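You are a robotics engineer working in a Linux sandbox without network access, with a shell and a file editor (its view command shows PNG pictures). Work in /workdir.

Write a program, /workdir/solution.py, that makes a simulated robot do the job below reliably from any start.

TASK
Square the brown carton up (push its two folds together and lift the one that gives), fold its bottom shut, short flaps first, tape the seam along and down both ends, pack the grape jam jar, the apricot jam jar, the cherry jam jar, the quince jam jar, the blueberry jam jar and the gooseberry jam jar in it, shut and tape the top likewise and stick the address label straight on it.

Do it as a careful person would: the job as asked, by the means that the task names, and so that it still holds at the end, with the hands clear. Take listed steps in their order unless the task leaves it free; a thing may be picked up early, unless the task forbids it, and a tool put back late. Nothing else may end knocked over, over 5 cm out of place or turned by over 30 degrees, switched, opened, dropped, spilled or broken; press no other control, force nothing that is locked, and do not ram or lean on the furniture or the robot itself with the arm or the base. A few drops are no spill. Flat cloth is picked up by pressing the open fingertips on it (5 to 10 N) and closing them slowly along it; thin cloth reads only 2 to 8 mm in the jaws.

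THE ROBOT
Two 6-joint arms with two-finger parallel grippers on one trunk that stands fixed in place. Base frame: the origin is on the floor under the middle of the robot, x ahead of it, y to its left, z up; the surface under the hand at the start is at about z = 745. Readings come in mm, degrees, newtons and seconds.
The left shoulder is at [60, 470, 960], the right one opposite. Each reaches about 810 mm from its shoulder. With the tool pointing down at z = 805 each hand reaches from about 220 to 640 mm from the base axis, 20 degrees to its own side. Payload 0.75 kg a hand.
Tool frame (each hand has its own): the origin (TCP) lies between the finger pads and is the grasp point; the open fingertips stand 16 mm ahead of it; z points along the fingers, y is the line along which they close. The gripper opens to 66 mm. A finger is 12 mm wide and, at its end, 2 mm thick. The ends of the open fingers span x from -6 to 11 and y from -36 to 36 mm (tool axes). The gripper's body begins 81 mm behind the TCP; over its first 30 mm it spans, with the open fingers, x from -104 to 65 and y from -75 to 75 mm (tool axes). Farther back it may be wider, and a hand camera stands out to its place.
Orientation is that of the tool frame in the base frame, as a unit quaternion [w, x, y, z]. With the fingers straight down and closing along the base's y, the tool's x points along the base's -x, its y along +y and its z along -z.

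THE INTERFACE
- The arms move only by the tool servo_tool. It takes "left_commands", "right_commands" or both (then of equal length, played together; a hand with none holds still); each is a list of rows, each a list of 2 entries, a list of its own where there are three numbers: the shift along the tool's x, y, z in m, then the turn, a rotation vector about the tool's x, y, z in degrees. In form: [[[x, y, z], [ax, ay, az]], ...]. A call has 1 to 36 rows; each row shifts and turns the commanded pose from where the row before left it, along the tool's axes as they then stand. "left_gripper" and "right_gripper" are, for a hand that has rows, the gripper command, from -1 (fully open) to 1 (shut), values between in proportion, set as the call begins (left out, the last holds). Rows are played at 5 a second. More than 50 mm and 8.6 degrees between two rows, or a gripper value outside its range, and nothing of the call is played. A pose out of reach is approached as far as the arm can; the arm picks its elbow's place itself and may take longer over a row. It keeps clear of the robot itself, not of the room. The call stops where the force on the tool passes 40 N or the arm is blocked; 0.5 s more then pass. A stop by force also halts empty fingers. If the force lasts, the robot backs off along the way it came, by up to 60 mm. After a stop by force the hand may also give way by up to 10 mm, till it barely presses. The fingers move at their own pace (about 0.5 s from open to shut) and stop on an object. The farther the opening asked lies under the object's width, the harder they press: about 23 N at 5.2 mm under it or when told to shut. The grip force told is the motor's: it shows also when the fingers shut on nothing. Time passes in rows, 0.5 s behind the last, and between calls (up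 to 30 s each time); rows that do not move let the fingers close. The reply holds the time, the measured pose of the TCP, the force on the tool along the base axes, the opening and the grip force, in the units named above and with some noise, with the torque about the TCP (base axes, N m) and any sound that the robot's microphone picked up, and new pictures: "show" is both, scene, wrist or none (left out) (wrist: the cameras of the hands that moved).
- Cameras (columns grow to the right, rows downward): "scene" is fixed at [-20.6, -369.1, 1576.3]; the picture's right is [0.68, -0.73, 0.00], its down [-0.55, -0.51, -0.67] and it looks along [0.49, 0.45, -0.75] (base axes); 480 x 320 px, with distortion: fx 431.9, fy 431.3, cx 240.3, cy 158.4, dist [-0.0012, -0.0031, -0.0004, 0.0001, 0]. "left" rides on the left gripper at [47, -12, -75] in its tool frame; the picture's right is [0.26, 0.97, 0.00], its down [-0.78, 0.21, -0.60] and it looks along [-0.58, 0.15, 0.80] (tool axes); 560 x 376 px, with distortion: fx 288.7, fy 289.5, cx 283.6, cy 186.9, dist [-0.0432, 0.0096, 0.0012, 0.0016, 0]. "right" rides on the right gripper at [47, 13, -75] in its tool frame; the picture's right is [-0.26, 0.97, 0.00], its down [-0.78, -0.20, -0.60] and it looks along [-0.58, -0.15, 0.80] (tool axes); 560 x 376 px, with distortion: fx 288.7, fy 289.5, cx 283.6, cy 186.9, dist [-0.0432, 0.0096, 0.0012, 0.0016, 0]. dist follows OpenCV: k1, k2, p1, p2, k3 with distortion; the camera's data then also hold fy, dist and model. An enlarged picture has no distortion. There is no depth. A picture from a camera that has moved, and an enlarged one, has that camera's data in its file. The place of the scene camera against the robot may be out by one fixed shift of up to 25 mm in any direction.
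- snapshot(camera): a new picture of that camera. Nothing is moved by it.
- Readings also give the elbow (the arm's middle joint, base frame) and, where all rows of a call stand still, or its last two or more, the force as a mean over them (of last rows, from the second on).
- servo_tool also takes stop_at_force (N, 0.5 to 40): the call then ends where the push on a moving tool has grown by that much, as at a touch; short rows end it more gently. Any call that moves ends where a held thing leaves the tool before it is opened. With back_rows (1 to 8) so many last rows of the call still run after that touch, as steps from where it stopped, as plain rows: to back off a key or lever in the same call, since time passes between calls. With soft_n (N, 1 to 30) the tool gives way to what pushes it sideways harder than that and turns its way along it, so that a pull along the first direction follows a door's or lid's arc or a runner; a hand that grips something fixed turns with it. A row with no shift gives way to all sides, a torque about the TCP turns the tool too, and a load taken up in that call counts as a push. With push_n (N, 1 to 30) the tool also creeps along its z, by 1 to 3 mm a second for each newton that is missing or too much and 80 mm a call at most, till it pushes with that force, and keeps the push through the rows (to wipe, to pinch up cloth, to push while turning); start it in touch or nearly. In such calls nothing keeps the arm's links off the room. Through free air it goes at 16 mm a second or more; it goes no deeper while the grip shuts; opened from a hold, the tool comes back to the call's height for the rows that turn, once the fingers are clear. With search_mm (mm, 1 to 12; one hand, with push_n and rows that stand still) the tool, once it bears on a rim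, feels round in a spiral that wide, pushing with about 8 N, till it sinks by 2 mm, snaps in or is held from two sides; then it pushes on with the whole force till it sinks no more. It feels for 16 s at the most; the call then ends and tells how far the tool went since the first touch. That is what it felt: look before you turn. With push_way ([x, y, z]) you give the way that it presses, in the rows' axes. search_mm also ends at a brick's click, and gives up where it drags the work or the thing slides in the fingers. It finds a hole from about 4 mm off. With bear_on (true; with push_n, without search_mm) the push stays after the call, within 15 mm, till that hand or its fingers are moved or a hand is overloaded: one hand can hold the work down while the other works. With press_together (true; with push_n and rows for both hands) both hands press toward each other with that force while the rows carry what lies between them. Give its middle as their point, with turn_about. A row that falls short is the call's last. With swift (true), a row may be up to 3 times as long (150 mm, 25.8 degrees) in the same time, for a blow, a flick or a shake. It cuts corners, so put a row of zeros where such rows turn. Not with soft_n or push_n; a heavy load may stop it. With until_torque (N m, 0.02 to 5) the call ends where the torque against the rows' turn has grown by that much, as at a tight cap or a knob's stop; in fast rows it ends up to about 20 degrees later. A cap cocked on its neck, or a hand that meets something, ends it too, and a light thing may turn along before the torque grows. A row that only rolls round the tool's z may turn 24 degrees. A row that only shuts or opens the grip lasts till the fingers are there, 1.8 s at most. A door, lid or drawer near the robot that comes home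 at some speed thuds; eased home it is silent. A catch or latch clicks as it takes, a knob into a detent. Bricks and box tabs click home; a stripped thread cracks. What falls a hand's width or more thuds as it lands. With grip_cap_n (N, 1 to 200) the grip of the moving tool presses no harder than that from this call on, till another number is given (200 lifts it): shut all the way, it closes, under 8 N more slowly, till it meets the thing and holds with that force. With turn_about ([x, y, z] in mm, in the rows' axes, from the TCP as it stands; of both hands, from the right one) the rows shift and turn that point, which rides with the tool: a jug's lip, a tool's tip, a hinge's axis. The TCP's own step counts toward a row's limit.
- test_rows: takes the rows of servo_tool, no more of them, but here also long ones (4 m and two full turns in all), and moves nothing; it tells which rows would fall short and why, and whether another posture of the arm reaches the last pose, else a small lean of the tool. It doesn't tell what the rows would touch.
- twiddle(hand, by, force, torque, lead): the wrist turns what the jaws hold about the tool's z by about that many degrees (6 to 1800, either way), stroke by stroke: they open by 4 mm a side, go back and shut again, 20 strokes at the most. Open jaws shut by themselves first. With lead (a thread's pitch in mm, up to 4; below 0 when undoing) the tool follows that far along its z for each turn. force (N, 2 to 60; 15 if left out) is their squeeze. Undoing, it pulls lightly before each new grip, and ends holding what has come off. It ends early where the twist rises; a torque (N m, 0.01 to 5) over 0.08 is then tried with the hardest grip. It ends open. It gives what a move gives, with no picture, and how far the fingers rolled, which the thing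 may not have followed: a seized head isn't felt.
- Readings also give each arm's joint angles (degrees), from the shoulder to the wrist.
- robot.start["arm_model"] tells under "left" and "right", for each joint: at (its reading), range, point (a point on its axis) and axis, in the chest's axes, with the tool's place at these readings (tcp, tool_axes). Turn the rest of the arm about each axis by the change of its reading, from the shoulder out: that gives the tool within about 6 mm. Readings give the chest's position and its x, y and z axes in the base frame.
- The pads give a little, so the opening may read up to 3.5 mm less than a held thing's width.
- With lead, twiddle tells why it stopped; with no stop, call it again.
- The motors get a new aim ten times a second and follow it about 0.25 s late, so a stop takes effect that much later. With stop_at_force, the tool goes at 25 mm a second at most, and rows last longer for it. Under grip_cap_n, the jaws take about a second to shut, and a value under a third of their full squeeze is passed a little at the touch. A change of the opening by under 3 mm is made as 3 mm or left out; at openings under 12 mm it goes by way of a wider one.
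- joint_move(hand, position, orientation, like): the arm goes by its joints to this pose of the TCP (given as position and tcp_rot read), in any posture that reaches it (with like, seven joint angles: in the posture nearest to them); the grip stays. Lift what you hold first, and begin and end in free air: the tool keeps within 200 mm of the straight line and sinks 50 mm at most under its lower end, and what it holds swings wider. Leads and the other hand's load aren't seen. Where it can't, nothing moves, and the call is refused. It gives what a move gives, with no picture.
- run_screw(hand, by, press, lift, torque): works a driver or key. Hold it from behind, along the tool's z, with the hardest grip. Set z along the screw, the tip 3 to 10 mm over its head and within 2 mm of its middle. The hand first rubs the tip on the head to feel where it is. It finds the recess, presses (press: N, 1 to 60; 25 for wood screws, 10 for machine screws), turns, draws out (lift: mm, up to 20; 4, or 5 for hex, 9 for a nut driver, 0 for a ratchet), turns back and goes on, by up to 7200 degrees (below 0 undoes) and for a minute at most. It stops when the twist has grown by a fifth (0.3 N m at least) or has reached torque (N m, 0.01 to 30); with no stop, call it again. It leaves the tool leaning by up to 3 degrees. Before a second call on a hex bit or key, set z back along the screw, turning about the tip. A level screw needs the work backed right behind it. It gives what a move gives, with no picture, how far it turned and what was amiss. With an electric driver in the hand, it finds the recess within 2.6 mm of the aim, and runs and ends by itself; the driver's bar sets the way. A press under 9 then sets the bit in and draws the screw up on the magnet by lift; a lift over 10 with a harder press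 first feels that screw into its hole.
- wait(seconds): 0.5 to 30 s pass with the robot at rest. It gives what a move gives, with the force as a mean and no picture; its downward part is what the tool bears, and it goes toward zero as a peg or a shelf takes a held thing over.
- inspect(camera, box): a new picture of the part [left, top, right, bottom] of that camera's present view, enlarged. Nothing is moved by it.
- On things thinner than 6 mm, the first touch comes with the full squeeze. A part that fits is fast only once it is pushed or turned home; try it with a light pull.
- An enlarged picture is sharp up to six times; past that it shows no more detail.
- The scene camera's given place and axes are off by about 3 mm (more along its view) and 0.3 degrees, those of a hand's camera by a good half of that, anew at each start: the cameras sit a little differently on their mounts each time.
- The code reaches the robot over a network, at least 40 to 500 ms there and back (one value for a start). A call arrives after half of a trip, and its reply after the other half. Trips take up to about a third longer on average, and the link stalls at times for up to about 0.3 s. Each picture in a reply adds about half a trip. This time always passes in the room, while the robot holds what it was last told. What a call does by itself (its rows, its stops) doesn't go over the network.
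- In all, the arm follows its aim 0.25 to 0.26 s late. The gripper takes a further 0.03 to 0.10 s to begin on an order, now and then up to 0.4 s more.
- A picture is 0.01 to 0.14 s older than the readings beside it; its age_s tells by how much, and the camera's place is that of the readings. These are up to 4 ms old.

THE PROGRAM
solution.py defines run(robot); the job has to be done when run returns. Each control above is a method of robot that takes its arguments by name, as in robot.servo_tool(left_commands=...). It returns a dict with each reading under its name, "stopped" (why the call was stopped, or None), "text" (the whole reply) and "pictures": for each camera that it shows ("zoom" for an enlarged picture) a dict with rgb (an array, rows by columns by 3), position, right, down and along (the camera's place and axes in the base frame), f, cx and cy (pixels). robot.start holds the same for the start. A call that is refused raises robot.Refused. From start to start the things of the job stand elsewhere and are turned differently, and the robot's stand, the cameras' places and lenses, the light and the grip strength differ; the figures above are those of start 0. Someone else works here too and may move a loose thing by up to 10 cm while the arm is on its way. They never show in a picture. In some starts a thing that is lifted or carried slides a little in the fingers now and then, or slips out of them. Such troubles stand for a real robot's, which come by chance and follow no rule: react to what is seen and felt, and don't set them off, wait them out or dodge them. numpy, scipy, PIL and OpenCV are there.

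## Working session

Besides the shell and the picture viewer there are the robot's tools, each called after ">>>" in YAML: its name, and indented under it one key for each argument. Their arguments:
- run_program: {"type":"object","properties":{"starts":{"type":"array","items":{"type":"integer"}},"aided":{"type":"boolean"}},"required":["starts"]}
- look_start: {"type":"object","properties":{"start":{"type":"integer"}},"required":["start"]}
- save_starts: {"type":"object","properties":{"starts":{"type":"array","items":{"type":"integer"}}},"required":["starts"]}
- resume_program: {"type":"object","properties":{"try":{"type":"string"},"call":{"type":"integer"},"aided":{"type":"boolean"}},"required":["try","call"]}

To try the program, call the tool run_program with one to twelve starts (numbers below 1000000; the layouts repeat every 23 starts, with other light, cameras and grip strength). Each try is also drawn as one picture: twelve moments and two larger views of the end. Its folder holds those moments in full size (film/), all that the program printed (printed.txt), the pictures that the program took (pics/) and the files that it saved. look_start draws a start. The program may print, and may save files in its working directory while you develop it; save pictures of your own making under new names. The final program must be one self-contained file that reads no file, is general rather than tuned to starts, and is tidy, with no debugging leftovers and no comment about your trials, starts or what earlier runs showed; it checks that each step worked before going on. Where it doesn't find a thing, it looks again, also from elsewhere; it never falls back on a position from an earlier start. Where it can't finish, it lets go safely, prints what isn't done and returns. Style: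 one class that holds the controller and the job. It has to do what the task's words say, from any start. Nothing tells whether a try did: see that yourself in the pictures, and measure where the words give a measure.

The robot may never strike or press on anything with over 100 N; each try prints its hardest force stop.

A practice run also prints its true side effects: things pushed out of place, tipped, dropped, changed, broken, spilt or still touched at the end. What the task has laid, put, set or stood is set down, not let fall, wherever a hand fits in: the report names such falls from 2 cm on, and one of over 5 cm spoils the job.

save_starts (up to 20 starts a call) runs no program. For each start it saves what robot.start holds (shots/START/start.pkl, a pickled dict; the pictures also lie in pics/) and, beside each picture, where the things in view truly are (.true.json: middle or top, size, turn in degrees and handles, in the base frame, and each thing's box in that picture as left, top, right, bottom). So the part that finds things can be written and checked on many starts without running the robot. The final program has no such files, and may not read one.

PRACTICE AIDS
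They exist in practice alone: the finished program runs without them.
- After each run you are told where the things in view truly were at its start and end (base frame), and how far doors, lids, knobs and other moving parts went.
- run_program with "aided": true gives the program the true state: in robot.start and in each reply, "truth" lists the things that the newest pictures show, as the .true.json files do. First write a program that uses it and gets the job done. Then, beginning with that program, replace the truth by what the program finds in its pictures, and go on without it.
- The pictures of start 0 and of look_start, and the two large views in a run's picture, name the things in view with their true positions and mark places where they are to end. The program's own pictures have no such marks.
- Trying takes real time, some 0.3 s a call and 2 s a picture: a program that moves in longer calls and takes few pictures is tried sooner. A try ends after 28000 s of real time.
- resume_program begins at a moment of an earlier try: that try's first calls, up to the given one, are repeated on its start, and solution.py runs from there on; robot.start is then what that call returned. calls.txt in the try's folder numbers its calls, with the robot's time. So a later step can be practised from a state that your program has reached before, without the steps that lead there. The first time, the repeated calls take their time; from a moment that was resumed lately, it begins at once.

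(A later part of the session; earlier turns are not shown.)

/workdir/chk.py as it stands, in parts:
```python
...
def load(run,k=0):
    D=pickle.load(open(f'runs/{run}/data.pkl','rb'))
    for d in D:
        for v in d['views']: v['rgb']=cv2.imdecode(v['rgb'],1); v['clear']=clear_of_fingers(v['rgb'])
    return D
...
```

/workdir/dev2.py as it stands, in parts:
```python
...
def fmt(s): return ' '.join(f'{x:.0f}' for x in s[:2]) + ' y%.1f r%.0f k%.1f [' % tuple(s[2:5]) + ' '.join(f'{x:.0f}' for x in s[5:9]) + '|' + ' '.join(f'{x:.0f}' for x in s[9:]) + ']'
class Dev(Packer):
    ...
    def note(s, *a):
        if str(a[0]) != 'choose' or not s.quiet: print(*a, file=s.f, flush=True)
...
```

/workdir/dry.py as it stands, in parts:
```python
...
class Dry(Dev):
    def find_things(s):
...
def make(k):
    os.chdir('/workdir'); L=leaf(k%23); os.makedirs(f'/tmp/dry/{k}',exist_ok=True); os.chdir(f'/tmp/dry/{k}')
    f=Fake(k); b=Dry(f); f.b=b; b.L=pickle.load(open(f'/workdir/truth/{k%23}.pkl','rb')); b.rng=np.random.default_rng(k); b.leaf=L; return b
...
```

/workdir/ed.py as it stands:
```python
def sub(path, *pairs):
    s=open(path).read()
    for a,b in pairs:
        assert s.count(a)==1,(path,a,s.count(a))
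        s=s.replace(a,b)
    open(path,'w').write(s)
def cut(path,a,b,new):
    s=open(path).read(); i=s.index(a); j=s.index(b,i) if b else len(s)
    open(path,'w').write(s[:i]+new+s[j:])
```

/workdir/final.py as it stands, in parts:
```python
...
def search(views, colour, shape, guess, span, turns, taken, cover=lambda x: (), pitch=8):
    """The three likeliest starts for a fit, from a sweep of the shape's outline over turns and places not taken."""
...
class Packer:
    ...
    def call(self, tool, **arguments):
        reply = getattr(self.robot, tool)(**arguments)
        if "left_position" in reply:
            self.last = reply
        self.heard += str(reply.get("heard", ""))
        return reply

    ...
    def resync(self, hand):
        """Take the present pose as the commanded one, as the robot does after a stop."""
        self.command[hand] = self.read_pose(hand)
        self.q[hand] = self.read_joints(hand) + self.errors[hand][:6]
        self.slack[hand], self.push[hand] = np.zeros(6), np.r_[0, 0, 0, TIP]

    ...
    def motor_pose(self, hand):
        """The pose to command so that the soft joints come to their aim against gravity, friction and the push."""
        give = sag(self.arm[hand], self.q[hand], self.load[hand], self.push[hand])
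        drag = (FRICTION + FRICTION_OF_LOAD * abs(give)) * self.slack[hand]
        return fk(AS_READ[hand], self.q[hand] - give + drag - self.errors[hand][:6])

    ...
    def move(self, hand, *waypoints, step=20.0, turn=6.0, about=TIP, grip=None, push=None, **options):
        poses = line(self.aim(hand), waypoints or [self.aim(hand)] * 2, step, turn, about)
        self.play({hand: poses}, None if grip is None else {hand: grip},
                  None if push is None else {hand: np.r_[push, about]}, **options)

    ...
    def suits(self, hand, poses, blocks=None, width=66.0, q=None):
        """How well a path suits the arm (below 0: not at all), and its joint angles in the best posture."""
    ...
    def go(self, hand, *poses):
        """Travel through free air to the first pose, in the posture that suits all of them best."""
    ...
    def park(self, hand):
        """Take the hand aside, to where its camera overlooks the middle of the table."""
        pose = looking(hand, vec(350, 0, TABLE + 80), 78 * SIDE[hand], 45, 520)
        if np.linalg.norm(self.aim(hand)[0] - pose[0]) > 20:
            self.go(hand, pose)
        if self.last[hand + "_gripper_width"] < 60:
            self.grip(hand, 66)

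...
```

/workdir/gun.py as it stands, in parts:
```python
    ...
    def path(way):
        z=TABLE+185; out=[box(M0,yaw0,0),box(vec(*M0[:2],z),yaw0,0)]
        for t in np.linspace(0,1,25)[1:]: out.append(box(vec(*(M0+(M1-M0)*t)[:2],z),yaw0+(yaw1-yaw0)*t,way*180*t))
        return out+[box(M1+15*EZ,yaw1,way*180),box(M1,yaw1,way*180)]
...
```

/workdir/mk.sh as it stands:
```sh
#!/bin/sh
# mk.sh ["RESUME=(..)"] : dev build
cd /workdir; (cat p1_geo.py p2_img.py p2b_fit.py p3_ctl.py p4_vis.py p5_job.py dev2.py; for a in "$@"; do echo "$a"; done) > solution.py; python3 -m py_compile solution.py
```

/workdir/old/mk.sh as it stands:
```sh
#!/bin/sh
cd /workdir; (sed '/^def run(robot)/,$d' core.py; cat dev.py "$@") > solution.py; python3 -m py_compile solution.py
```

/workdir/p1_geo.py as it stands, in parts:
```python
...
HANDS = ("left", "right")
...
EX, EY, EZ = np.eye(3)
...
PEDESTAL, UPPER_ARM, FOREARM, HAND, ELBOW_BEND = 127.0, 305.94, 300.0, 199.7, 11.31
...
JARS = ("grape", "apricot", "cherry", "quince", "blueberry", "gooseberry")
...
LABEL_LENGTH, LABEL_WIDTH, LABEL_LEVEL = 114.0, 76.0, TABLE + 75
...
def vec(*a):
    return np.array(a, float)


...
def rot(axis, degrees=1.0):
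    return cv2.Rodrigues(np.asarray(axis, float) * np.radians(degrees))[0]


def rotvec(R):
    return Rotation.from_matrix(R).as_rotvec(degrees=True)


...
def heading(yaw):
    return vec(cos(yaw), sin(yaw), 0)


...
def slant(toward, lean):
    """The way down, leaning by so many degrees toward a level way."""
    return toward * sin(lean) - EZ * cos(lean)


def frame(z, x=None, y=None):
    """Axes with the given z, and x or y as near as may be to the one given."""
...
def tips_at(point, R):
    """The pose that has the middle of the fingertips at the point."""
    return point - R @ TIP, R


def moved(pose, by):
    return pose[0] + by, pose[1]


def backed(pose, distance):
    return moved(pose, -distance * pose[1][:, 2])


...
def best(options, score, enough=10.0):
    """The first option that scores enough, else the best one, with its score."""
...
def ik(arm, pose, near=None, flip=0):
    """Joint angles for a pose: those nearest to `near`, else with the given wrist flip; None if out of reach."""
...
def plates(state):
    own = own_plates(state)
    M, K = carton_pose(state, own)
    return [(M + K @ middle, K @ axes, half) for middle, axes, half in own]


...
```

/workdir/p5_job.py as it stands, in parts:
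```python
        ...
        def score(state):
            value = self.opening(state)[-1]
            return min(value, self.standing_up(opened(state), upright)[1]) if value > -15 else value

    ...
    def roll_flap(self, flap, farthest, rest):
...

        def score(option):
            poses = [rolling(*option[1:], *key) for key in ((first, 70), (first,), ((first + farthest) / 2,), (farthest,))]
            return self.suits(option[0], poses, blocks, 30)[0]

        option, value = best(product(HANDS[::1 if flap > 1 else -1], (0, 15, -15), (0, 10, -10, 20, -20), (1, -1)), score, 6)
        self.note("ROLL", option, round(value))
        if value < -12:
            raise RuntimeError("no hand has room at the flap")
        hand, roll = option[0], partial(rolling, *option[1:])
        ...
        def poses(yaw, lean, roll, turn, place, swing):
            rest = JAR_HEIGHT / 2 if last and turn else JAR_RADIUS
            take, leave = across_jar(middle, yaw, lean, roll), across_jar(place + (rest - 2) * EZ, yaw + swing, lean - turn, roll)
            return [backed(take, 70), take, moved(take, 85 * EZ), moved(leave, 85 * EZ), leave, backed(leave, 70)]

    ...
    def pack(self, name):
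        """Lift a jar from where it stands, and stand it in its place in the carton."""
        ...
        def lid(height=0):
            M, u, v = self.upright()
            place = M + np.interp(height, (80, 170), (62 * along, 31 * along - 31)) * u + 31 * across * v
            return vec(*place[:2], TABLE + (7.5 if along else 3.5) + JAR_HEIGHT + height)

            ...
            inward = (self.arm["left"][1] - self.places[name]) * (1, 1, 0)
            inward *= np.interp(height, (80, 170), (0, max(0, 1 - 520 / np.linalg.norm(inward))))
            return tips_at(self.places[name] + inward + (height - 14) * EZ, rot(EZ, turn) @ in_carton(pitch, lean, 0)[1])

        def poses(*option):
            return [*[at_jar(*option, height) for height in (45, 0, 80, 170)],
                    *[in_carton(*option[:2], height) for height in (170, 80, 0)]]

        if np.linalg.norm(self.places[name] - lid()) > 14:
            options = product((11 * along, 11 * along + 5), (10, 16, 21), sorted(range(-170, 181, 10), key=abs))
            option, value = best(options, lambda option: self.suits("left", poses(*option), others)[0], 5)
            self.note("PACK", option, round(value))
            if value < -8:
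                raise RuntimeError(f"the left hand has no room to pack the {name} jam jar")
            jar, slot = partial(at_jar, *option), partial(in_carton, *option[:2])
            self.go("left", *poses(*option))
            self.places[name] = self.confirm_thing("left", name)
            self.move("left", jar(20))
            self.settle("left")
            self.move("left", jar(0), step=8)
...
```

```bash
cd /workdir && sed -n 120,220p dev2.py; grep -vE "^\." runs/136_start258/log.txt | sed -n 1,200p | cut -c1-170 | tail -90
```

```text
        if g:
            p, R = s.measured('right'); H = (vec(*g['handles'][0])-p) @ R; d = down(0, -34) @ ((vec(*g['centre'])-p) @ R - H)
            pitch = 34 + np.degrees(np.arctan2(-d[2], d[0])); e = 'true %s %.1f' % ((-down(0, -pitch) @ H).round(), pitch)
        s.note('  seat', seat, '%.2f' % borne_out(support), e)
    def note_trouble(s, e):
        s.note('TROUBLE', '/'.join(f'{x.name}:{x.lineno}' for x in traceback.extract_tb(e.__traceback__)[1:][-4:]), str(e)[:150], 'call', s.n); s.note_state()
        s.troubles += 1
        if s.troubles >= globals().get('MAXTROUBLE', 8): raise KeyError('enough')
    def note_state(s):
        if not s.aided() or s.box is None: return
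        t = true_state(s.scene(), s.box); s.note('.state' if sys._getframe(1).f_code.co_name != 'note_trouble' else '  state', 'none' if t is None else fmt(t[0]) + ' z%.0f p%.0f' % (t[1]-TABLE, t[2]))
    def survey(s):
        views = super().survey(); s.surveyed = views; return views
    def find_things(s):
        try: super().find_things()
        finally: s.keep('survey', s.__dict__.pop('surveyed', []), errors=copy.deepcopy(s.errors), true=dict(s.T))
    def note_roller(s, top, u):
        g = s.aided() and s.scene().get('red tape gun')
        if not g: return
        grasp = seat_of(s.seat)
        H, C = vec(*g['handles'][0]), vec(*g['centre']); p, R = s.measured('right'); Z = R @ grasp[1].T @ EZ; d = unit(C-H); Z = unit(Z-d*(d@Z))
        X = rot(Z, -10.4) @ d; P = C + 141.5*X - 51*np.cross(Z, X); A = np.c_[u, np.cross(EZ, u), EZ]; P0 = p + R @ grasp[1].T @ (ROLLER - grasp[0])
        t = true_state(s.fresh, s.box); T = top if t is None else vec(*t[0][:2], t[1]+50.25)
        s.note('.   roller', ((P-T) @ A).round(), 'vs model', ((P-P0) @ A).round(), 'box', ((T-top) @ A).round())
    def note_jars(s):
        if not s.aided(): return
        s.view('left'); M, u, w = s.upright()
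        s.note('.jars', *[f"{n[:3]}{((vec(*t['centre'])-vec(*M[:2], TABLE)) @ np.c_[u, w, EZ]).round().astype(int).tolist()}t{t['tilt']}" for n, t in s.fresh.items() if n in JARS and np.linalg.norm(t['centre']-M) < 110])
    def note_label(s, place, support):
        M, u, w = s.upright(); s.keep('label', [s.last_view], box=s.box, found=place)
        o = ('  label', ((vec(*place[:2], 0)-M) @ np.c_[u, w]).round(), round(place[2]-s.box[2]), '%.2f' % borne_out(support))
        if s.aided():
            s.scene(); L = s.T['address label']
            o += ('true', ((vec(*L['centre'])-M) @ np.c_[u, w, EZ]).round(), 'yaw', round(wrap(L['yaw']+90-s.box[2])), 'tilt', L['tilt'], L['foot_top_z'])
        s.note(*o)
    def steps(s):
        steps = list(enumerate(super().steps()))
        if 'RESUME' in globals():
            first = RESUME[1]
            if isinstance(first, str): first = 2 if first == 'shut1' else 10; steps[first] = (first, ('tape', lambda e=first == 2, once=[1]: (once and once.pop() and s.tape_end(e), s.close_end(e))))
            steps = steps[first:]
        def wrapped(k, name, step):
            if s.stage != name: s.stage = name; s.note('==', k, name); s.mark(k)
            if k >= globals().get('UNTIL', 99): raise KeyError('until')
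            step()
        return [(name, partial(wrapped, k, name, step)) for k, (name, step) in steps]
def run(robot):
    b = Dev(robot)
    try: globals().get('TEST', Dev.work)(b); b.note('END t%.0f calls %d real %.0f cpu %.0f' % (b.last['t'], b.n, time.time()-b.t0, time.process_time()))
    except Exception as e: b.note('EXC', '/'.join(f'{x.name}:{x.lineno}' for x in traceback.extract_tb(e.__traceback__)[2:]), repr(e)); print('EXC', b.stage, repr(e))
    pickle.dump(b.DATA, open('data.pkl', 'wb'))
    return b
  BOX 340 -26 y-39.2 r0 k89.2 [2 22 -9 -1|3 4 -3 -1] 0.83/413
ROLL ('right', -15, 0, -1) 3
  BOX 341 -24 y-38.3 r0 k88.0 [2 21 -8 23|3 4 -1 -0] 0.82/447
  BOX 334 -18 y-38.6 r0 k87.8 [1 55 -9 53|1 3 0 0] 0.82/409
LONG [0.7 2.  0.4] 2.6
  BOX 335 -22 y-36.7 r0 k93.2 [90 90 90 90|1 3 0 0] 0.80/181
MARK shut1 call 339 t740 cpu193 mb251
SWERVE (-13, -3) 3
  seat [46.6 -7.8 36.2] 0.45 
SWERVE (-13, -3) 2
  seat [47.3 -8.6 36.2] 0.48 
SWERVE (-13, -3) 2
  give 2
  give 2
  give 2
heard ripripripriprip, rip, rip, ripripriprip, snap
  seat [46.5 -9.9 38.9] 0.43 
  seat [48.  -4.6 39.9] 0.51 
  BOX 333 -19 y-36.7 r0 k93.8 [90 90 90 90|1 3 0 0] 0.83/392
  tape 1.0 [np.float64(1.0), np.float64(1.0)]
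== 3 turning it over
MARK 3 call 408 t890 cpu196 mb251
righting ('left', -30, 30, 1) 14
TIP (380, -15, -60) 14
  BOX 380 -14 y-62.2 r90 k86.9 [-1 -1 1 -2|90 89 88 90] 0.81/390
righting ('left', -30, 30, 1) 15
  BOX 352 -14 y-38.5 r0 k88.0 [2 0 -9 -1|90 89 90 90] 0.82/416
== 4 packing the grape jam jar
MARK 4 call 438 t945 cpu201 mb251
  BOX 354 -16 y-38.0 r0 k87.7 [2 -24 -13 -24|90 89 90 90] 0.82/488
PACK (11, 16, -10) 9
TROUBLE pack:2371/move:1103/play:1099/check:1068 stopped in row 4 (left hand): the held thing left the tool; the commanded pose is now the measured one call 468
  BOX 354 -15 y-37.9 r0 k87.5 [1 -24 -8 -24|91 90 91 89] 0.82/1070
  JAR grape 1 [261. 219. 776.] yaw 0 tilt 0 0.77
  JAR grape 2 [260. 221. 781.] yaw 0 tilt 0 0.74
  JAR grape 3 [259. 221. 782.] yaw 0 tilt 0 0.76
PACK (11, 16, 0) 12
== 5 packing the apricot jam jar
MARK 5 call 507 t1061 cpu213 mb251
PACK (-11, 10, 0) 20
TROUBLE pack:2368/move:1103/play:1099/check:1068 stopped in row 6 (left hand): the force on the tool passed its limit at 40 N (the readings are from after the stop); the 
  BOX 366 -32 y-38.2 r0 k87.7 [0 -24 -8 -24|90 90 92 88] 0.81/1056
SHOVE [-15.7  16.6   0.2] clasping (1, 0) 18
  BOX 358 -22 y-38.1 r0 k87.4 [2 -17 -13 -24|90 90 92 88] 0.82/489
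  JAR apricot 1 [279. 147. 779.] yaw 0 tilt 0 0.70
  JAR apricot 2 [278. 151. 783.] yaw 0 tilt 0 0.73
  JAR apricot 3 [277. 151. 784.] yaw 0 tilt 0 0.80
PACK (-11, 10, 0) 12
TROUBLE pack:2368/move:1103/play:1099/check:1068 stopped in row 6 (left hand): the force on the tool passed its limit at 40 N (the readings are from after the stop); the 
  BOX 363 -32 y-38.5 r0 k87.5 [1 -17 -8 -23|90 90 92 87] 0.81/1048
SHOVE [-13.4  17.3   0.5] clasping (1, 0) 18
  BOX 358 -22 y-38.1 r0 k87.7 [2 -17 -14 -24|90 90 92 87] 0.83/486
  JAR apricot 1 [295. 134. 774.] yaw 184 tilt 90 0.70
  JAR apricot 2 [278. 151. 783.] yaw 0 tilt 0 0.72
  JAR apricot 3 [277. 151. 784.] yaw 0 tilt 0 0.79
PACK (-11, 10, 0) 12
TROUBLE pack:2368/move:1103/play:1099/check:1068 stopped in row 6 (left hand): the force on the tool passed its limit at 40 N (the readings are from after the stop); the 
  BOX 364 -32 y-38.7 r0 k87.6 [1 -17 -9 -24|90 91 92 88] 0.81/1038
SHOVE [-14.   16.9   0.7] clasping (1, 0) 18
  BOX 358 -22 y-38.1 r0 k87.7 [2 -16 -14 -24|90 91 92 87] 0.82/484
  JAR apricot 1 [295. 134. 774.] yaw 183 tilt 90 0.70
  JAR apricot 2 [278. 151. 782.] yaw 0 tilt 0 0.71
  JAR apricot 3 [277. 151. 784.] yaw 0 tilt 0 0.78
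PACK (-11, 10, 0) 12
TROUBLE pack:2368/move:1103/play:1099/check:1068 stopped in row 5 (left hand): the force on the tool passed its limit at 40 N (the readings are from after the stop); the 
  BOX 364 -31 y-38.7 r0 k87.7 [1 -16 -8 -24|90 91 93 87] 0.81/980
SHOVE [-13.6  16.5   0.7] clasping (1, 0) 18
  BOX 359 -21 y-38.3 r0 k87.7 [2 -16 -14 -24|91 92 92 87] 0.82/464
  JAR apricot 1 [278. 146. 779.] yaw 0 tilt 0 0.70
  JAR apricot 2 [278. 151. 783.] yaw 0 tilt 0 0.72
  JAR apricot 3 [277. 151. 784.] yaw 0 tilt 0 0.79
PACK (-11, 10, 0) 12
TROUBLE pack:2368/move:1103/play:1099/check:1068 stopped in row 6 (left hand): the force on the tool passed its limit at 40 N (the readings are from after the stop); the 
  BOX 364 -32 y-38.5 r0 k87.6 [0 -16 -9 -24|91 92 93 87] 0.80/983
SHOVE [-13.8  17.5   0.5] clasping (1, 0) 18
  BOX 358 -22 y-38.2 r0 k87.6 [2 -15 -14 -24|91 92 93 87] 0.82/459
  JAR apricot 1 [295. 134. 774.] yaw 184 tilt 90 0.69
  JAR apricot 2 [278. 151. 783.] yaw 0 tilt 0 0.72
  JAR apricot 3 [277. 151. 784.] yaw 0 tilt 0 0.79
PACK (-11, 10, 0) 11
TROUBLE pack:2368/move:1103/play:1099/check:1068 stopped in row 5 (left hand): the force on the tool passed its limit at 40 N (the readings are from after the stop); the 
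  BOX 364 -32 y-38.8 r0 k87.6 [1 -15 -8 -24|91 92 93 87] 0.80/980
SHOVE [-13.6  16.8   0.8] clasping (1, 0) 18
  BOX 358 -21 y-38.0 r0 k88.1 [2 -15 -13 -24|90 93 92 87] 0.81/456
  JAR apricot 1 [295. 134. 774.] yaw 183 tilt 90 0.69
  JAR apricot 2 [278. 151. 782.] yaw 0 tilt 0 0.72
  JAR apricot 3 [277. 151. 784.] yaw 0 tilt 0 0.80
PACK (-11, 10, 0) 13
TROUBLE pack:2368/move:1103/play:1099/check:1068 stopped in row 6 (left hand): the force on the tool passed its limit at 40 N (the readings are from after the stop); the 
END t1612 calls 848 real 2269 cpu 291
```

```bash
cd /workdir && cat dry.py; cat /tmp/t.py; cat sm.sh; cat fin.py
```

```text
"""kinematic dry run of the dev build on layouts"""
import pickle,os,sys,time,numpy as np
os.environ['OMP_NUM_THREADS']='1'
sys.path.insert(0,'/workdir')
from solution import *
import solution as S
class Fake:
    dry=True
    class Refused(Exception): pass
    def __init__(s,k): s.start=pickle.load(open(f'/workdir/shots/0/start.pkl','rb')); s.r=dict(s.start); s.b=None
    def reply(s,**a):
        b=s.b; st=[f.name for f in traceback.extract_stack()]
        for h in HANDS:
            p,R=fk(AS_READ[h],b.q[h]); x,y,z,w=Rotation.from_matrix(R).as_quat()
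            s.r.update({h+'_position':p,h+'_tcp_rot':[w,x,y,z],h+'_joint angles':np.insert(b.q[h],2,0)})
            if h+'_gripper' in a: s.r[h+'_gripper_width']=max(33*(1-a[h+'_gripper']),3 if 'pinch' in st else 48 if 'grip_jar' in st else 20 if 'take_gun' in st else 3)
        return dict(s.r,stopped=None,text='',pictures={},heard='ripsnap')
    def __getattr__(s,k): return s.reply
class Dry(Dev):
    def find_things(s):
        T=s.L; r=s.rng; off=r.normal(0,3,2); N=lambda c: vec(*c[:2])+off
        for n in JARS: s.put(n,vec(*N(T[n]['centre']),LID_LEVEL))
        g=T['red tape gun']; s.put('tape gun',vec(*N(g['handles'][0]),g['yaw']))
        g=T['address label']; s.put('label',vec(*N(g['centre']),g['yaw']+90))
        g=T['jam jar board']; s.put('board',vec(*N(g['centre']),g['yaw']+90))
        s.put('leaflet',s.leaf); s.things.pop('unseen')
        s.box=true_state(T,carton(400,0,T['brown carton']['yaw'],90,2))[0]; s.box[:2]+=off; s.box[5:]=0; s.note('FLAT',s.box[:5])
        for h in HANDS: s.park(h)
    def find(s,hand,name,yaw,aside=(0,0,0),least=0,**o): s.look(hand,vec(*s.places[name][:2],TABLE+60)+aside,yaw,**o)
    def find_jar(s,n): return vec(*s.places[n][:2],0,LID_LEVEL-5,0)
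    def find_carton(s,*g,hands=HANDS,thorough=0):
        if g:
            by=sys._getframe(1).f_code.co_name; sd={'open_up':(10,8,5),'carry':(6,6,3),'slide':(4,2,1)}.get(by,(2,2,1))
            s.box=g[0].copy(); s.box[:3]+=s.rng.normal(0,1,3)*sd
        for h in hands: s.park(h)
        s.note('  BOX',fmt(s.box))
    def confirm(s,*h,**k): return s.box
    def confirm_thing(s,h,n): return s.places[n]
    def see_gun(s): pass
    def taped(s):
        M,u,v=s.upright()
        for hand in HANDS: end=SIDE[hand]*u; s.look(hand,M+50*EZ+80*end,yaw_of(-end)-30*SIDE[hand],(45,55),(280,240)); s.park(hand)
        return True
    def labelled(s): s.lab=getattr(s,'lab',0)+1; return s.lab>1
    def aided(s): return False
    def mark(s,n): pass
    def bear(s,*a,**k): return np.zeros(3)
def leaf(k):
    if not os.path.exists(f'/workdir/truth/leaf{k}.pkl'):
        import vt; V,T=vt.surv(k); x,sup=locate(V[::2],'white',leaflet_shape,vec(630,0,0),(20,20,8),120,range(-24,25,6)); pickle.dump(x,open(f'/workdir/truth/leaf{k}.pkl','wb'))
    return pickle.load(open(f'/workdir/truth/leaf{k}.pkl','rb'))
def make(k):
    os.chdir('/workdir'); L=leaf(k%23); os.makedirs(f'/tmp/dry/{k}',exist_ok=True); os.chdir(f'/tmp/dry/{k}')
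    f=Fake(k); b=Dry(f); f.b=b; b.L=pickle.load(open(f'/workdir/truth/{k%23}.pkl','rb')); b.rng=np.random.default_rng(k); b.leaf=L; return b
def one(k):
    t=time.time(); b=make(k); sys.stdout=open('/dev/null','w')
    try: b.work(); o='end'
    except Exception as e: o='' if 'until' in repr(e) else f'FAIL {b.stage}: {e!r} '+'/'.join(f'{x.name}:{x.lineno}' for x in traceback.extract_tb(e.__traceback__)[-3:])
    log=open('log.txt').read().split('\n'); out=[]
    for l in log:
        w=l.split()
        if not w: continue
        if w[0]=='TROUBLE': out.append('!'+w[1].split('/')[-2].split(':')[0]+'/'+w[1].split('/')[-1].split(':')[0])
        elif w[0]=='WAY': out.append('W')
        elif w[0] in('GOAL','STAND','TURN','SHOVE','ROLL','righting','TIP','LABEL','PACK','SWERVE'): out.append('' if w[0] in('PACK','SWERVE') and float(w[-1])>=2 else w[0][:2]+(w[-1] if float(w[-1])<6 else ''))
        elif w[0]=='PLAN' and float(w[3])<0: out.append(w[2][:6]+w[3])
    return f'{k} {" ".join(out)} {o} {time.time()-t:.0f}s'
if __name__=='__main__':
    from multiprocessing import Pool
    with Pool(2) as p:
        for r in p.imap(one,[int(a) for a in sys.argv[1:]] or range(23)): print(r,flush=True)
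import sys; sys.path.insert(0,'/workdir')
from dry import *
import glob,re
def one(k):
    b=make(k); b.find_things()
    Ls=[]
    for f in sorted(glob.glob('/workdir/runs/1[012][0-9]_start*/log.txt')):
        if int(re.search(r'start(\d+)',f)[1])%23!=k: continue
        L=[l for l in open(f) if l.startswith(('  BOX','STAND'))]
        for a,c in zip(L,L[1:]):
            if c.startswith('STAND'):
                w=a.split(); Ls.append((carton(float(w[1]),float(w[2]),float(w[3][1:]),90,float(w[5][1:])),c.split()[-1])); break
    out=[]
    for lying,was in Ls[-2:]:
        up=b.standing(lying[4]); (h,P,end),v=b.standing_up(lying,up)
        v2=b.suits(h,P[:-1])[0]
        if v<10:
            ang=b.suits(h,P)[1]
            out.append(f'{k} {lying[:5].round()} up {up[:3].round()} was {was} now {v:.0f} without exit {v2:.0f} comfort {comfort(ang):.0f} exitq {ang[-1].round()}')
    return '\n'.join(out)
from multiprocessing import Pool
with Pool(2) as p:
    for r in p.imap(one,range(23)):
        if r: print(r,flush=True)
#!/bin/sh
# sm.sh run-prefix: troubles and notable lines of all its starts
for d in /workdir/runs/$1_*; do echo "# $(basename $d)"; grep -E "${P:-^TROUBLE|^EXC|^END|^MOVED|^NO |CONF|SEE|SHOVE|label \[|  state|PLAN.* -}" $d/log.txt | sed 's/-0 /0 /g; s/\[0 0 0 0|0 0 0 0\]//; s/(the readings.*call/call/; s/; the commanded.*call/ call/; s/stopped in row//' | cut -c1-${C:-170} | head -${N:-14}; done
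"""clean build -> final.py"""
import re,sys
s=''.join(open(f).read() for f in 'p1_geo.py p2_img.py p2b_fit.py p3_ctl.py p4_vis.py p5_job.py'.split())
s=''.join(l for l in s.splitlines(True) if not re.match(r'\s*self\.(note\w*|mark)\(',l))
open('final.py','w').write(s); compile(s,'final.py','exec'); print(len(s.splitlines()),'lines',len(s),'chars')
```

```bash
cd /workdir && python3 - <<'E'
from ed import *
sub('p5_job.py',
("""        if np.linalg.norm(self.places[name] - lid()) > 14:
            options = product((11 * along, 11 * along + 5), (10, 16, 21), sorted(range(-170, 181, 10), key=abs))
            option, value = best(options, lambda option: self.suits("left", poses(*option), others)[0], 5)
""","""        def score(option):
            way = poses(*option)
            return min(self.suits("left", way, others)[0], self.suits("left", way[:4], plates(self.box))[0])

        if np.linalg.norm(self.places[name] - lid()) > 14:
            options = product((11 * along, 11 * along + 5), (10, 16, 21), sorted(range(-170, 181, 10), key=abs))
            option, value = best(options, score, 5)
"""))
E
./mk.sh MAXTROUBLE=14
cat > /tmp/a.py <<'E'
import sys; sys.path.insert(0,'/workdir')
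from dry import *
b=make(258)
n,St=pickle.load(open('/workdir/runs/136_start258/st.pkl','rb'))[5]
b.__dict__.update(St); b.f=sys.stdout
b.sought=set()
print({k:v.round() for k,v in b.places.items()}, fmt(b.box))
for n in JARS[1:]:
    t=time.time(); b.pack(n); print(n,time.time()-t)
E
python3 /tmp/a.py 2>&1 | grep -v '^\.' | cut -c1-400
```

```text
{'blueberry': array([415., 292., 812.]), 'grape': array([385., -78., 810.]), 'cherry': array([332., 265., 812.]), 'gooseberry': array([444., 206., 812.]), 'quince': array([360., 179., 812.]), 'apricot': array([277., 151., 812.]), 'tape gun': array([ 254., -513.,   -1.]), 'label': array([ 412., -293.,  -32.]), 'board': array([345., 222.,  18.]), 'leaflet': array([590., -17., -12.])} 354 -16 y-37.1 
Traceback (most recent call last):
  File "/tmp/a.py", line 9, in <module>
    t=time.time(); b.pack(n); print(n,time.time()-t)
                   ~~~~~~^^^
  File "/workdir/solution.py", line 2336, in pack
    self.find("left", name, yaw_of(self.places[name] - self.arm["left"][1]))
    ~~~~~~~~~^^^^^^^^^^^^^^^^^^^^^^^^^^^^^^^^^^^^^^^^^^^^^^^^^^^^^^^^^^^^^^^
  File "/workdir/dry.py", line 29, in find
    def find(s,hand,name,yaw,aside=(0,0,0),least=0,**o): s.look(hand,vec(*s.places[name][:2],TABLE+60)+aside,yaw,**o)
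                                                         ~~~~~~^^^^^^^^^^^^^^^^^^^^^^^^^^^^^^^^^^^^^^^^^^^^^^^^^^^^^^
  File "/workdir/solution.py", line 1363, in look
    return self.view(hand)
           ~~~~~~~~~^^^^^^
  File "/workdir/solution.py", line 2626, in view
    v = super().view(hand); v['truth'] = s.fresh; v['n'] = s.n; v['arms'] = {h: (s.arm[h], s.read_joints(h)+s.errors[h][:6], s.last[h+'_gripper_width']) for h in HANDS}
  File "/workdir/solution.py", line 1294, in view
    picture = self.call("snapshot", camera=hand)["pictures"][hand]
              ~~~~~~~~~~~~~~~~~~~~~~~~~~~~~~~~~~~~~~~~~~~~~~^^^^^^
KeyError: 'left'
```

```bash
cd /workdir && awk '/MARK 11/,0' runs/136_start268/log.txt | cut -c1-200 | head -50
```

```text
MARK 11 call 674 t1494 cpu95 mb250
  label [  0. -25.] -18 0.14
.677 s look:1360 |r [383 -402 972] e[1.8 2.2 5.8] F[1 1 3] w66
.see find label 425 -370 16 0.85/32 
LABEL (15, 65, -1) 3
.679 s stick_label:2420 |r [321 -402 914] e[2.4 0.4 2 ] F[2 3 3] w66
.680 s stick_label:2420 |r [323 -397 881] e[2.1 -0.8 1.5] F[0 -2 5] w66
.681 s stick_label:2420 |r [322 -398 863] e[1.3 -0.1 1.8] F[3 0 5] w66
.682 s stick_label:2420 |r [321 -399 853] e[1.2 0.2 1.5] F[3 0 4] w66
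TROUBLE wrapped:2699/label:2460/stick_label:2420/go:1276 the right arm finds no free way call 682
.683 p let_go:2488 |l [288 295 1131] e[-0.1 -0.6 -1 ] F[0 0 -2] w66
.684 p draw_off:2478 |l [289 311 1206] e[-1.8 0.5 -0.9] F[-2 1 -4] w66
.685 p let_go:2488 |r [321 -400 853] e[1.1 -0.1 1.1] F[1 -1 4] w66
.686 p draw_off:2478 |r [320 -399 907] e[0 0.7 0.1] F[1 0 -5] w66
.687 s park:1286 |l [290 296 1133] e[2.4 -0.3 1.6] F[6 -3 6] w66
.688 s park:1286 |r [436 -458 970] e[-1.8 -2.3 -5.5] F[1 0 -6] w66
.689 s park:1286 |r [290 -298 1127] e[1.7 -1.7 -4.6] F[1 -1 -4] w66
.692 s look:1360 |l [197 159 1092] e[-0.2 3.2 -0.1] F[-3 7 -5] w66
.694 s park:1286 |l [289 294 1133] e[1.2 -1.5 0.8] F[6 -4 6] w66
.695 s look:1360 |r [197 -137 1093] e[-0.5 -3.3 1 ] F[-2 -7 -5] w66
.697 s park:1286 |r [290 -294 1131] e[1.8 1.9 -0.2] F[6 4 3] w66
  BOX 341 12 y-35.5 r0 k89.1 [90 90 90 90|90 89 90 88] 0.85/754
  label [  0. -25.] -18 0.14
.700 s look:1360 |r [382 -401 972] e[1.8 2 5.6] F[1 0 2] w66
.see find label 425 -370 16 0.86/32 
LABEL (15, 65, -1) 3
.702 s stick_label:2420 |r [320 -401 913] e[1.7 1 0.6] F[4 2 0] w66
.703 s stick_label:2420 |r [321 -395 881] e[1.1 0.6 2.1] F[2 0 4] w66
.704 s stick_label:2420 |r [323 -399 863] e[2.4 -1.2 1.9] F[2 -2 5] w66
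.705 s stick_label:2420 |r [321 -399 854] e[1.9 0 2 ] F[2 -1 6] w66
TROUBLE wrapped:2699/label:2460/stick_label:2420/go:1276 the right arm finds no free way call 705
.706 p let_go:2488 |l [288 295 1131] e[-0.1 -0.9 -0.2] F[2 -2 1] w66
.707 p draw_off:2478 |l [291 312 1207] e[-0.3 1.7 0.3] F[-4 3 -7] w66
.708 p let_go:2488 |r [321 -399 854] e[1.4 -0.2 1.7] F[1 0 4] w66
.709 p draw_off:2478 |r [320 -399 907] e[0.8 -0.2 -0.1] F[2 0 0] w66
.710 s park:1286 |l [290 296 1134] e[2.4 -0.3 1.9] F[7 -3 6] w66
.711 s park:1286 |r [436 -457 970] e[-1.8 -1.7 -6.1] F[1 1 -6] w66
.712 s park:1286 |r [290 -297 1127] e[2.1 -1.7 -4.4] F[1 -1 -4] w66
.715 s look:1360 |l [197 159 1093] e[-0.2 3.2 0.2] F[-3 7 -6] w66
.717 s park:1286 |l [289 294 1132] e[1.6 -1.9 0.6] F[5 -4 3] w66
.718 s look:1360 |r [197 -137 1093] e[-0.4 -3.5 1 ] F[-2 -7 -4] w66
.720 s park:1286 |r [289 -294 1132] e[1.6 2.3 0.5] F[6 4 4] w66
  BOX 341 12 y-35.4 r0 k89.1 [90 90 90 90|90 89 90 88] 0.85/753
  label [ -0. -25.] -18 0.14
.723 s look:1360 |r [382 -401 972] e[1.6 2.4 5.7] F[1 1 3] w66
.see find label 425 -370 16 0.86/32 
LABEL (15, 65, -1) 3
.725 s stick_label:2420 |r [320 -401 913] e[1.6 0.5 0.5] F[6 0 -3] w66
.726 s stick_label:2420 |r [322 -396 882] e[1.6 -0.8 2.3] F[0 -1 4] w66
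.727 s stick_label:2420 |r [320 -396 863] e[0.3 1.4 1.9] F[1 1 5] w66
```

```bash
cd /workdir && sed -i 's/^b.sought=set()/b.sought=set(); b.dry=True/' /tmp/a.py && python3 /tmp/a.py 2>&1 | grep -v '^\.' | cut -c1-200; ls runs/136_start268/; sed -n 676,690p runs/136_start268/calls.txt | cut -c1-400; grep -n -i "refus" runs/136_start268/calls.txt | head -5 | cut -c1-500; cat runs/136_start268/printed.txt | head
```

```text
{'blueberry': array([415., 292., 812.]), 'grape': array([385., -78., 810.]), 'cherry': array([332., 265., 812.]), 'gooseberry': array([444., 206., 812.]), 'quince': array([360., 179., 812.]), 'apricot
PACK (-11, 10, 40) 6
apricot 0.6957347393035889
PACK (16, 10, 0) 17
cherry 2.0721027851104736
PACK (-11, 10, 40) 9
quince 0.70391845703125
PACK (0, 10, 0) 20
blueberry 0.5336132049560547
PACK (0, 10, 0) 19
gooseberry 0.5025269985198975
calls.txt
data.pkl
film
film.png
log.txt
pics
printed.txt
solution.py
st.pkl
676 1494.2 s snapshot
677 1496.0 s joint_move
678 1496.2 s snapshot
679 1500.1 s joint_move
680 1501.8 s joint_move
681 1503.2 s joint_move
682 1504.6 s joint_move
683 1506.7 s servo_tool
684 1509.5 s servo_tool
685 1511.2 s servo_tool
686 1513.6 s servo_tool
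687 1515.1 s joint_move
688 1517.5 s joint_move
689 1519.9 s joint_move
690 1520.2 s snapshot
Trouble: stopped in row 15 (right hand): the held thing left the tool; the commanded pose is now the measured one
Trouble: the right arm finds no free way
Trouble: the right arm finds no free way
Trouble: the right arm finds no free way
Trouble: the right arm finds no free way
Trouble: the right arm finds no free way
Trouble: the right arm finds no free way
Trouble: the right arm finds no free way
Not done: sticking the label on
```

```bash
cd /workdir; grep -h "refus\|Refus" runs/1[23]*/log.txt | sort | uniq -c | sort -rn | head; grep -h "TEXT" runs/1[23]*/log.txt | cut -c1-330 | head -12
```

```text
.710 p let_go:2247 |r [526 -207 976] e[1 -4 -10.6] F[5 -1 -7] w22 TEXT 1244.1] right hand out of reach, approached as far as the arm can: row 1 (row 1: the arm can't take that pose from this posture; short by 9.0 mm and 0.0 degrees) right joints allow a turn about the tool's z of: [280.0, -360.0] chest position: [-0.1, -0.1, 959
.784 p let_go:2247 |r [314 -445 926] e[2 -0.6 -12.9] F[6 -2 -8] w22 TEXT 1234.0] right hand out of reach, approached as far as the arm can: row 1 (row 1: the arm can't take that pose from this posture; short by 24.0 mm and 3.0 degrees) right joints allow a turn about the tool's z of: [190.0, -240.0] chest position: [-0.1, 0.1, 9
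.267 p draw_off:2282 |r [272 -533 835] e[29.3 -4.7 -62.8] F[4 -2 0] w66 TEXT 1264.2] right hand out of reach, approached as far as the arm can: row 1 (row 1: the arm can't take that pose from this posture; short by 6.0 mm and 0.0 degrees) right joints allow a turn about the tool's z of: [70.0, -40.0] chest position: [-0.4, -0.1,
.269 p draw_off:2282 |r [271 -534 840] e[27.8 -5.4 -63.5] F[2 -1 -1] w66 TEXT 1263.0] right hand out of reach, approached as far as the arm can: row 1 (row 1: the arm can't take that pose from this posture; short by 8.0 mm and 0.0 degrees) right joints allow a turn about the tool's z of: [70.0, -50.0] chest position: [-0.4, -0.1
.279 p draw_off:2282 |r [272 -533 835] e[29.1 -5.1 -62.9] F[5 -2 0] w66 TEXT 1264.0] right hand out of reach, approached as far as the arm can: row 1 (row 1: the arm can't take that pose from this posture; short by 6.0 mm and 0.0 degrees) right joints allow a turn about the tool's z of: [70.0, -40.0] chest position: [-0.3, -0.1,
.281 p draw_off:2282 |r [272 -533 840] e[29.7 -5.4 -62.6] F[4 -2 -1] w66 TEXT 1262.9] right hand out of reach, approached as far as the arm can: row 1 (row 1: the arm can't take that pose from this posture; short by 8.0 mm and 0.0 degrees) right joints allow a turn about the tool's z of: [70.0, -50.0] chest position: [-0.3, -0.1
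.293 p draw_off:2282 |r [272 -533 835] e[29.3 -4.7 -62.8] F[6 -3 0] w66 TEXT 1263.8] right hand out of reach, approached as far as the arm can: row 1 (row 1: the arm can't take that pose from this posture; short by 6.0 mm and 0.0 degrees) right joints allow a turn about the tool's z of: [70.0, -40.0] chest position: [-0.2, -0.1,
.297 p draw_off:2282 |r [270 -533 839] e[27.2 -6 -63.8] F[2 0 -1] w66 TEXT 1263.0] right hand out of reach, approached as far as the arm can: row 1 (row 1: the arm can't take that pose from this posture; short by 8.0 mm and 0.0 degrees) right joints allow a turn about the tool's z of: [70.0, -50.0] chest position: [-0.2, -0.1, 9
.327 p draw_off:2282 |r [272 -533 835] e[29.1 -4.7 -62.9] F[5 -1 -1] w66 TEXT 1264.0] right hand out of reach, approached as far as the arm can: row 1 (row 1: the arm can't take that pose from this posture; short by 6.0 mm and 0.0 degrees) right joints allow a turn about the tool's z of: [70.0, -40.0] chest position: [-0.4, -0.1
.329 p draw_off:2282 |r [272 -534 841] e[29.2 -5.8 -62.2] F[3 0 0] w66 TEXT 1262.9] right hand out of reach, approached as far as the arm can: row 1 (row 1: the arm can't take that pose from this posture; short by 8.0 mm and 0.0 degrees) right joints allow a turn about the tool's z of: [70.0, -50.0] chest position: [-0.4, -0.1, 
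.93 p open_up:1540 |r [296 -116 760] e[1.5 -1.7 1.5] F[-2 -5 9] w0 TEXT 1176.3] right hand out of reach, approached as far as the arm can: row 2 (row 2: the arm would meet the robot's body; short by 3.0 mm and 0.0 degrees) right joints allow a turn about the tool's z of: [50.0, 0.0] chest position: [-0.0, 0.0, 960.1] chest axes:
.318 p draw_off:2282 |r [269 -534 842] e[23.7 -3.9 -55.7] F[2 0 0] w66 TEXT 1262.1] right hand out of reach, approached as far as the arm can: row 2 (row 2: the arm can't take that pose from this posture; short by 7.0 mm and 0.0 degrees) right joints allow a turn about the tool's z of: [70.0, -40.0] chest position: [-0.3, 0.0, 9
```

```bash
cd /workdir && cat > /tmp/test.py <<'E'
def TEST(b):
    ST=pickle.load(open('/workdir/runs/136_start268/st.pkl','rb'))
    b.__dict__.update(ST[1][1])
    for h in HANDS: b.resync(h)
    b.park('left')
    middle, way = vec(425,-370, LABEL_LEVEL), heading(16)
    def taking(turn, lean, roll, along, height):
        R = frame(slant(rot(EZ, turn) @ way, lean), x=roll * np.cross(EZ, way))
        return tips_at(middle + (along - LABEL_LENGTH / 2) * way + height * EZ, R)
    pose=taking(15,65,-1,-40,15)
    b.go('right', moved(pose,70*EZ), pose)
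    def test(goal):
        q=ik(b.arm['right'],goal,b.q['right'])
        if q is None: return 'no ik'
        keep=b.q['right']; b.q['right']=q; p,R=b.motor_pose('right'); b.q['right']=keep
        p0,R0=b.command['right']
        r=b.robot.test_rows(right_commands=[[((p-p0)@R0/1000).tolist(),rotvec(R0.T@R).tolist()]])
        return f"{q.round()} wrist {(p-HAND*R[:,2]).round()} "+r['text'][:260].replace('\n',' ')
    for dx,dz in ((0,0),(0,-10),(5,0),(10,0),(20,0),(-10,0),(-30,0),(10,-15),(20,-15),(-30,30)):
        b.note(dx,dz,test(moved(pose,vec(dx,0,dz))))
    for dz in (20,10,5,0):
        q=ik(b.arm['right'],moved(pose,dz*EZ),b.q['right']); keep=b.q['right']; b.q['right']=q; p,R=b.motor_pose('right')
        x, y, z, w = Rotation.from_matrix(R).as_quat().tolist()
        try:
            b.call("joint_move", hand='right', position=p.tolist(), orientation=[w, x, y, z], like=np.insert(q - b.errors['right'][:6], 2, 0).tolist()); b.command['right']=p,R
        except b.robot.Refused as e:
            b.note('REFUSED',dz,str(e)[:400]); b.q['right']=keep
    b.move('right',pose)
E
./mk.sh MAXTROUBLE=14 "$(cat /tmp/test.py)"
```

```text
(no output)
```

>>> run_program:
  starts: [268]

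```text
start 268: the program ran to its end; ended at 14 s after 17 calls; force stops 0; side effects: none; picture: runs/137_start268/film.png
truly, at the start (base frame, mm): grape jam jar middle [326.0, 199.0, 783.0], turned -19.0 degrees; brown carton inside top [345.0, -134.0, 818.0], turned -6.0 degrees; apricot jam jar middle [406.0, 158.0, 783.0], turned -41.0 degrees; cherry jam jar middle [366.0, 277.0, 783.0], turned -7.0 degrees; quince jam jar middle [446.0, 236.0, 783.0], turned -32.0 degrees; blueberry jam jar middle [406.0, 355.0, 783.0], turned -27.0 degrees; gooseberry jam jar middle [486.0, 314.0, 783.0], turned -15.0 degrees; address label middle [426.0, -372.0, 820.0], turned -74.0 degrees; brown carton left wall middle [319.0, -89.0, 753.0], turned to 2.0 degrees (shut 90.0, open 0.0); jam jar board middle [406.0, 256.0, 750.0], turned -27.0 degrees; brown carton left top flap middle [327.0, -9.0, 753.0], turned to 0.0 degrees (shut 90.0, open 0.0); brown carton left bottom flap middle [311.0, -169.0, 753.0], turned to 0.0 degrees (shut 90.0, open 0.0); brown carton front top flap middle [357.0, -9.0, 747.0], turned to 0.0 degrees (shut 90.0, open 0.0); brown carton front bottom flap middle [341.0, -175.0, 747.0], turned to 0.0 degrees (shut 90.0, open 0.0); brown carton back wall middle [488.0, -106.0, 756.0], turned to 178.0 degrees (shut 90.0, open 0.0); brown carton back top flap middle [496.0, -22.0, 756.0], turned to 0.0 degrees (shut 90.0, open 0.0)
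truly, at the end (base frame, mm): brown carton middle [349.0, -92.0, 747.0], turned -6.0 degrees; grape jam jar middle [326.0, 199.0, 783.0], turned -19.0 degrees; brown carton inside top [345.0, -134.0, 818.0], turned -6.0 degrees; apricot jam jar middle [406.0, 158.0, 783.0], turned -41.0 degrees; cherry jam jar middle [366.0, 277.0, 783.0], turned -7.0 degrees; quince jam jar middle [446.0, 236.0, 783.0], turned -32.0 degrees; blueberry jam jar middle [406.0, 355.0, 783.0], turned -27.0 degrees; gooseberry jam jar middle [486.0, 314.0, 783.0], turned -15.0 degrees; address label middle [426.0, -372.0, 820.0], turned -74.0 degrees; label feeder middle [451.0, -365.0, 782.0], turned -74.0 degrees; red tape gun middle [362.0, -533.0, 774.0], turned -3.0 degrees; brown carton front bottom flap middle [341.0, -175.0, 747.0], turned to 0.0 degrees (shut 90.0, open 0.0); brown carton left bottom flap middle [311.0, -169.0, 753.0], turned to 0.0 degrees (shut 90.0, open 0.0); brown carton back bottom flap middle [480.0, -189.0, 756.0], turned to 0.0 degrees (shut 90.0, open 0.0); brown carton right bottom flap middle [510.0, -188.0, 749.0], turned to -0.0 degrees (shut 90.0, open 0.0); brown carton left wall middle [319.0, -89.0, 753.0], turned to 2.0 degrees (shut 90.0, open 0.0)
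truly, parts that move: brown carton left wall turns from 90 (shut) to 0 (open) degrees: 2 at the start, 2 to 2 on the way, 2 at the end; brown carton left top flap turns from 90 (shut) to 0 (open) degrees: 0 at the start, 0 to 0 on the way, 0 at the end; brown carton left bottom flap turns from 90 (shut) to 0 (open) degrees: 0 at the start, 0 to 0 on the way, 0 at the end; brown carton front top flap turns from 90 (shut) to 0 (open) degrees: 0 at the start, 0 to 0 on the way, 0 at the end; brown carton front bottom flap turns from 90 (shut) to 0 (open) degrees: 0 at the start, 0 to 0 on the way, 0 at the end; brown carton back wall turns from 90 (shut) to 0 (open) degrees: 178 at the start, 178 to 178 on the way, 178 at the end; brown carton back top flap turns from 90 (shut) to 0 (open) degrees: 0 at the start, 0 to 0 on the way, 0 at the end; brown carton back bottom flap turns from 90 (shut) to 0 (open) degrees: 0 at the start, 0 to 0 on the way, 0 at the end
```

```bash
cd /workdir && cut -c1-420 runs/137_start268/log.txt
```

```text
.1 s park:1286 |l [291 296 1132] e[3.8 0.2 0.8] F[7 -3 5] w66
.2 s TEST:2722 |r [320 -400 913] e[1.9 1.7 0.9] F[5 0 -5] w66
0 0 [-14.  19. 170. 138.  73.  89.] wrist [ 160. -494.  928.] every row is in reach
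0 -10 [-14.  24. 170. 139.  76.  86.] wrist [ 160. -494.  918.] right hand would fall short: row 1 (row 1: the arm would meet the robot's body; short by 11.0 mm and 0.0 degrees; no clear posture reaches the last pose from here; it does with the tool turned by [-10.0, 8.0, -8.0] degrees about the base axes)
5 0 [-13.  19. 170. 138.  72.  90.] wrist [ 165. -494.  928.] every row is in reach
10 0 [-13.  19. 169. 139.  71.  91.] wrist [ 170. -494.  928.] every row is in reach
20 0 [-12.  18. 167. 139.  69.  93.] wrist [ 180. -494.  928.] every row is in reach
-10 0 [-15.  20. 172. 137.  75.  87.] wrist [ 150. -494.  928.] right hand would fall short: row 1 (row 1: the arm would meet the robot's body; short by 13.0 mm and 0.0 degrees; no clear posture reaches the last pose from here; it does with the tool turned by [-10.0, 8.0, -8.0] degrees about the base axes)
-30 0 [-19.  24. 176. 135.  79.  81.] wrist [ 129. -494.  928.] right hand would fall short: row 1 (row 1: the arm would meet the robot's body; short by 32.0 mm and 1.0 degrees; no clear posture reaches the last pose from here; it does with the tool turned by [-1.0, 10.0, 11.0] degrees about the base axes)
10 -15 [-12.  26. 168. 140.  75.  87.] wrist [ 170. -494.  913.] right hand would fall short: row 1 (row 1: the arm would meet the robot's body; short by 9.0 mm and 0.0 degrees; no clear posture reaches the last pose from here; it does with the tool turned by [-10.0, 8.0, -8.0] degrees about the base axes)
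20 -15 [-12.  25. 166. 140.  74.  89.] wrist [ 180. -494.  913.] every row is in reach
-30 30 [-19.   2. 177. 130.  65.  97.] wrist [ 130. -494.  957.] right hand would fall short: row 1 (row 1: the arm would meet the robot's body; short by 12.0 mm and 0.0 degrees; no clear posture reaches the last pose from here; it does with the tool turned by [-7.0, 13.0, 2.0] degrees about the base axes)
.3 T TEST:2736 |r [319 -401 864] e[1.5 0.6 2.1] F[3 0 6] w66
.4 T TEST:2736 |r [318 -402 853] e[-0.1 -0.9 1.1] F[0 -2 6] w66
.5 T TEST:2736 |r [317 -402 848] e[-1.1 -0.3 1.3] F[-2 -1 7] w66
REFUSED 0 it found no way there; nothing moved
.6 p TEST:2739 |r [317 -401 844] e[-0.8 0.8 2.4] F[1 2 2] w66
END t14 calls 6 real 12 cpu 1
```

```bash
cd /workdir && ./mk.sh MAXTROUBLE=14 && cat > /tmp/a.py <<'E'
import sys; sys.path.insert(0,'/workdir')
from dry import *
import glob,re
for k in range(23):
    b=make(k); b.find_things(); opts=set()
    for f in glob.glob('/workdir/runs/1[0-3][0-9]_start*/log.txt'):
        if int(re.search(r'start(\d+)',f)[1])%23==k:
            for l in open(f):
                if l.startswith('LABEL'): opts.add(l[6:].strip())
    L=b.L['address label']; middle, way = vec(*L['centre'][:2], LABEL_LEVEL), heading(L['yaw']+90)
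    def taking(turn, lean, roll, along, height):
        R = frame(slant(rot(EZ, turn) @ way, lean), x=roll * np.cross(EZ, way))
        return tips_at(middle + (along - LABEL_LENGTH / 2) * way + height * EZ, R)
    o=''
    for opt in {eval(s[:s.index(')')+1]) for s in opts}:
        W=[backed(taking(*opt,*key),HAND)[0] for key in ((-40,15),(-15,3))]
        o+=f" {opt} {W[0].round()} {[round(np.linalg.norm(w-(60,-470,833))) for w in W]}"
    print(k,middle[:2],round(L['yaw']+90),o)
E
python3 /tmp/a.py
```

```text
Traceback (most recent call last):
  File "/tmp/a.py", line 16, in <module>
    W=[backed(taking(*opt,*key),HAND)[0] for key in ((-40,15),(-15,3))]
              ~~~~~~^^^^^^^^^^^
TypeError: taking() missing 1 required positional argument: 'height'
```

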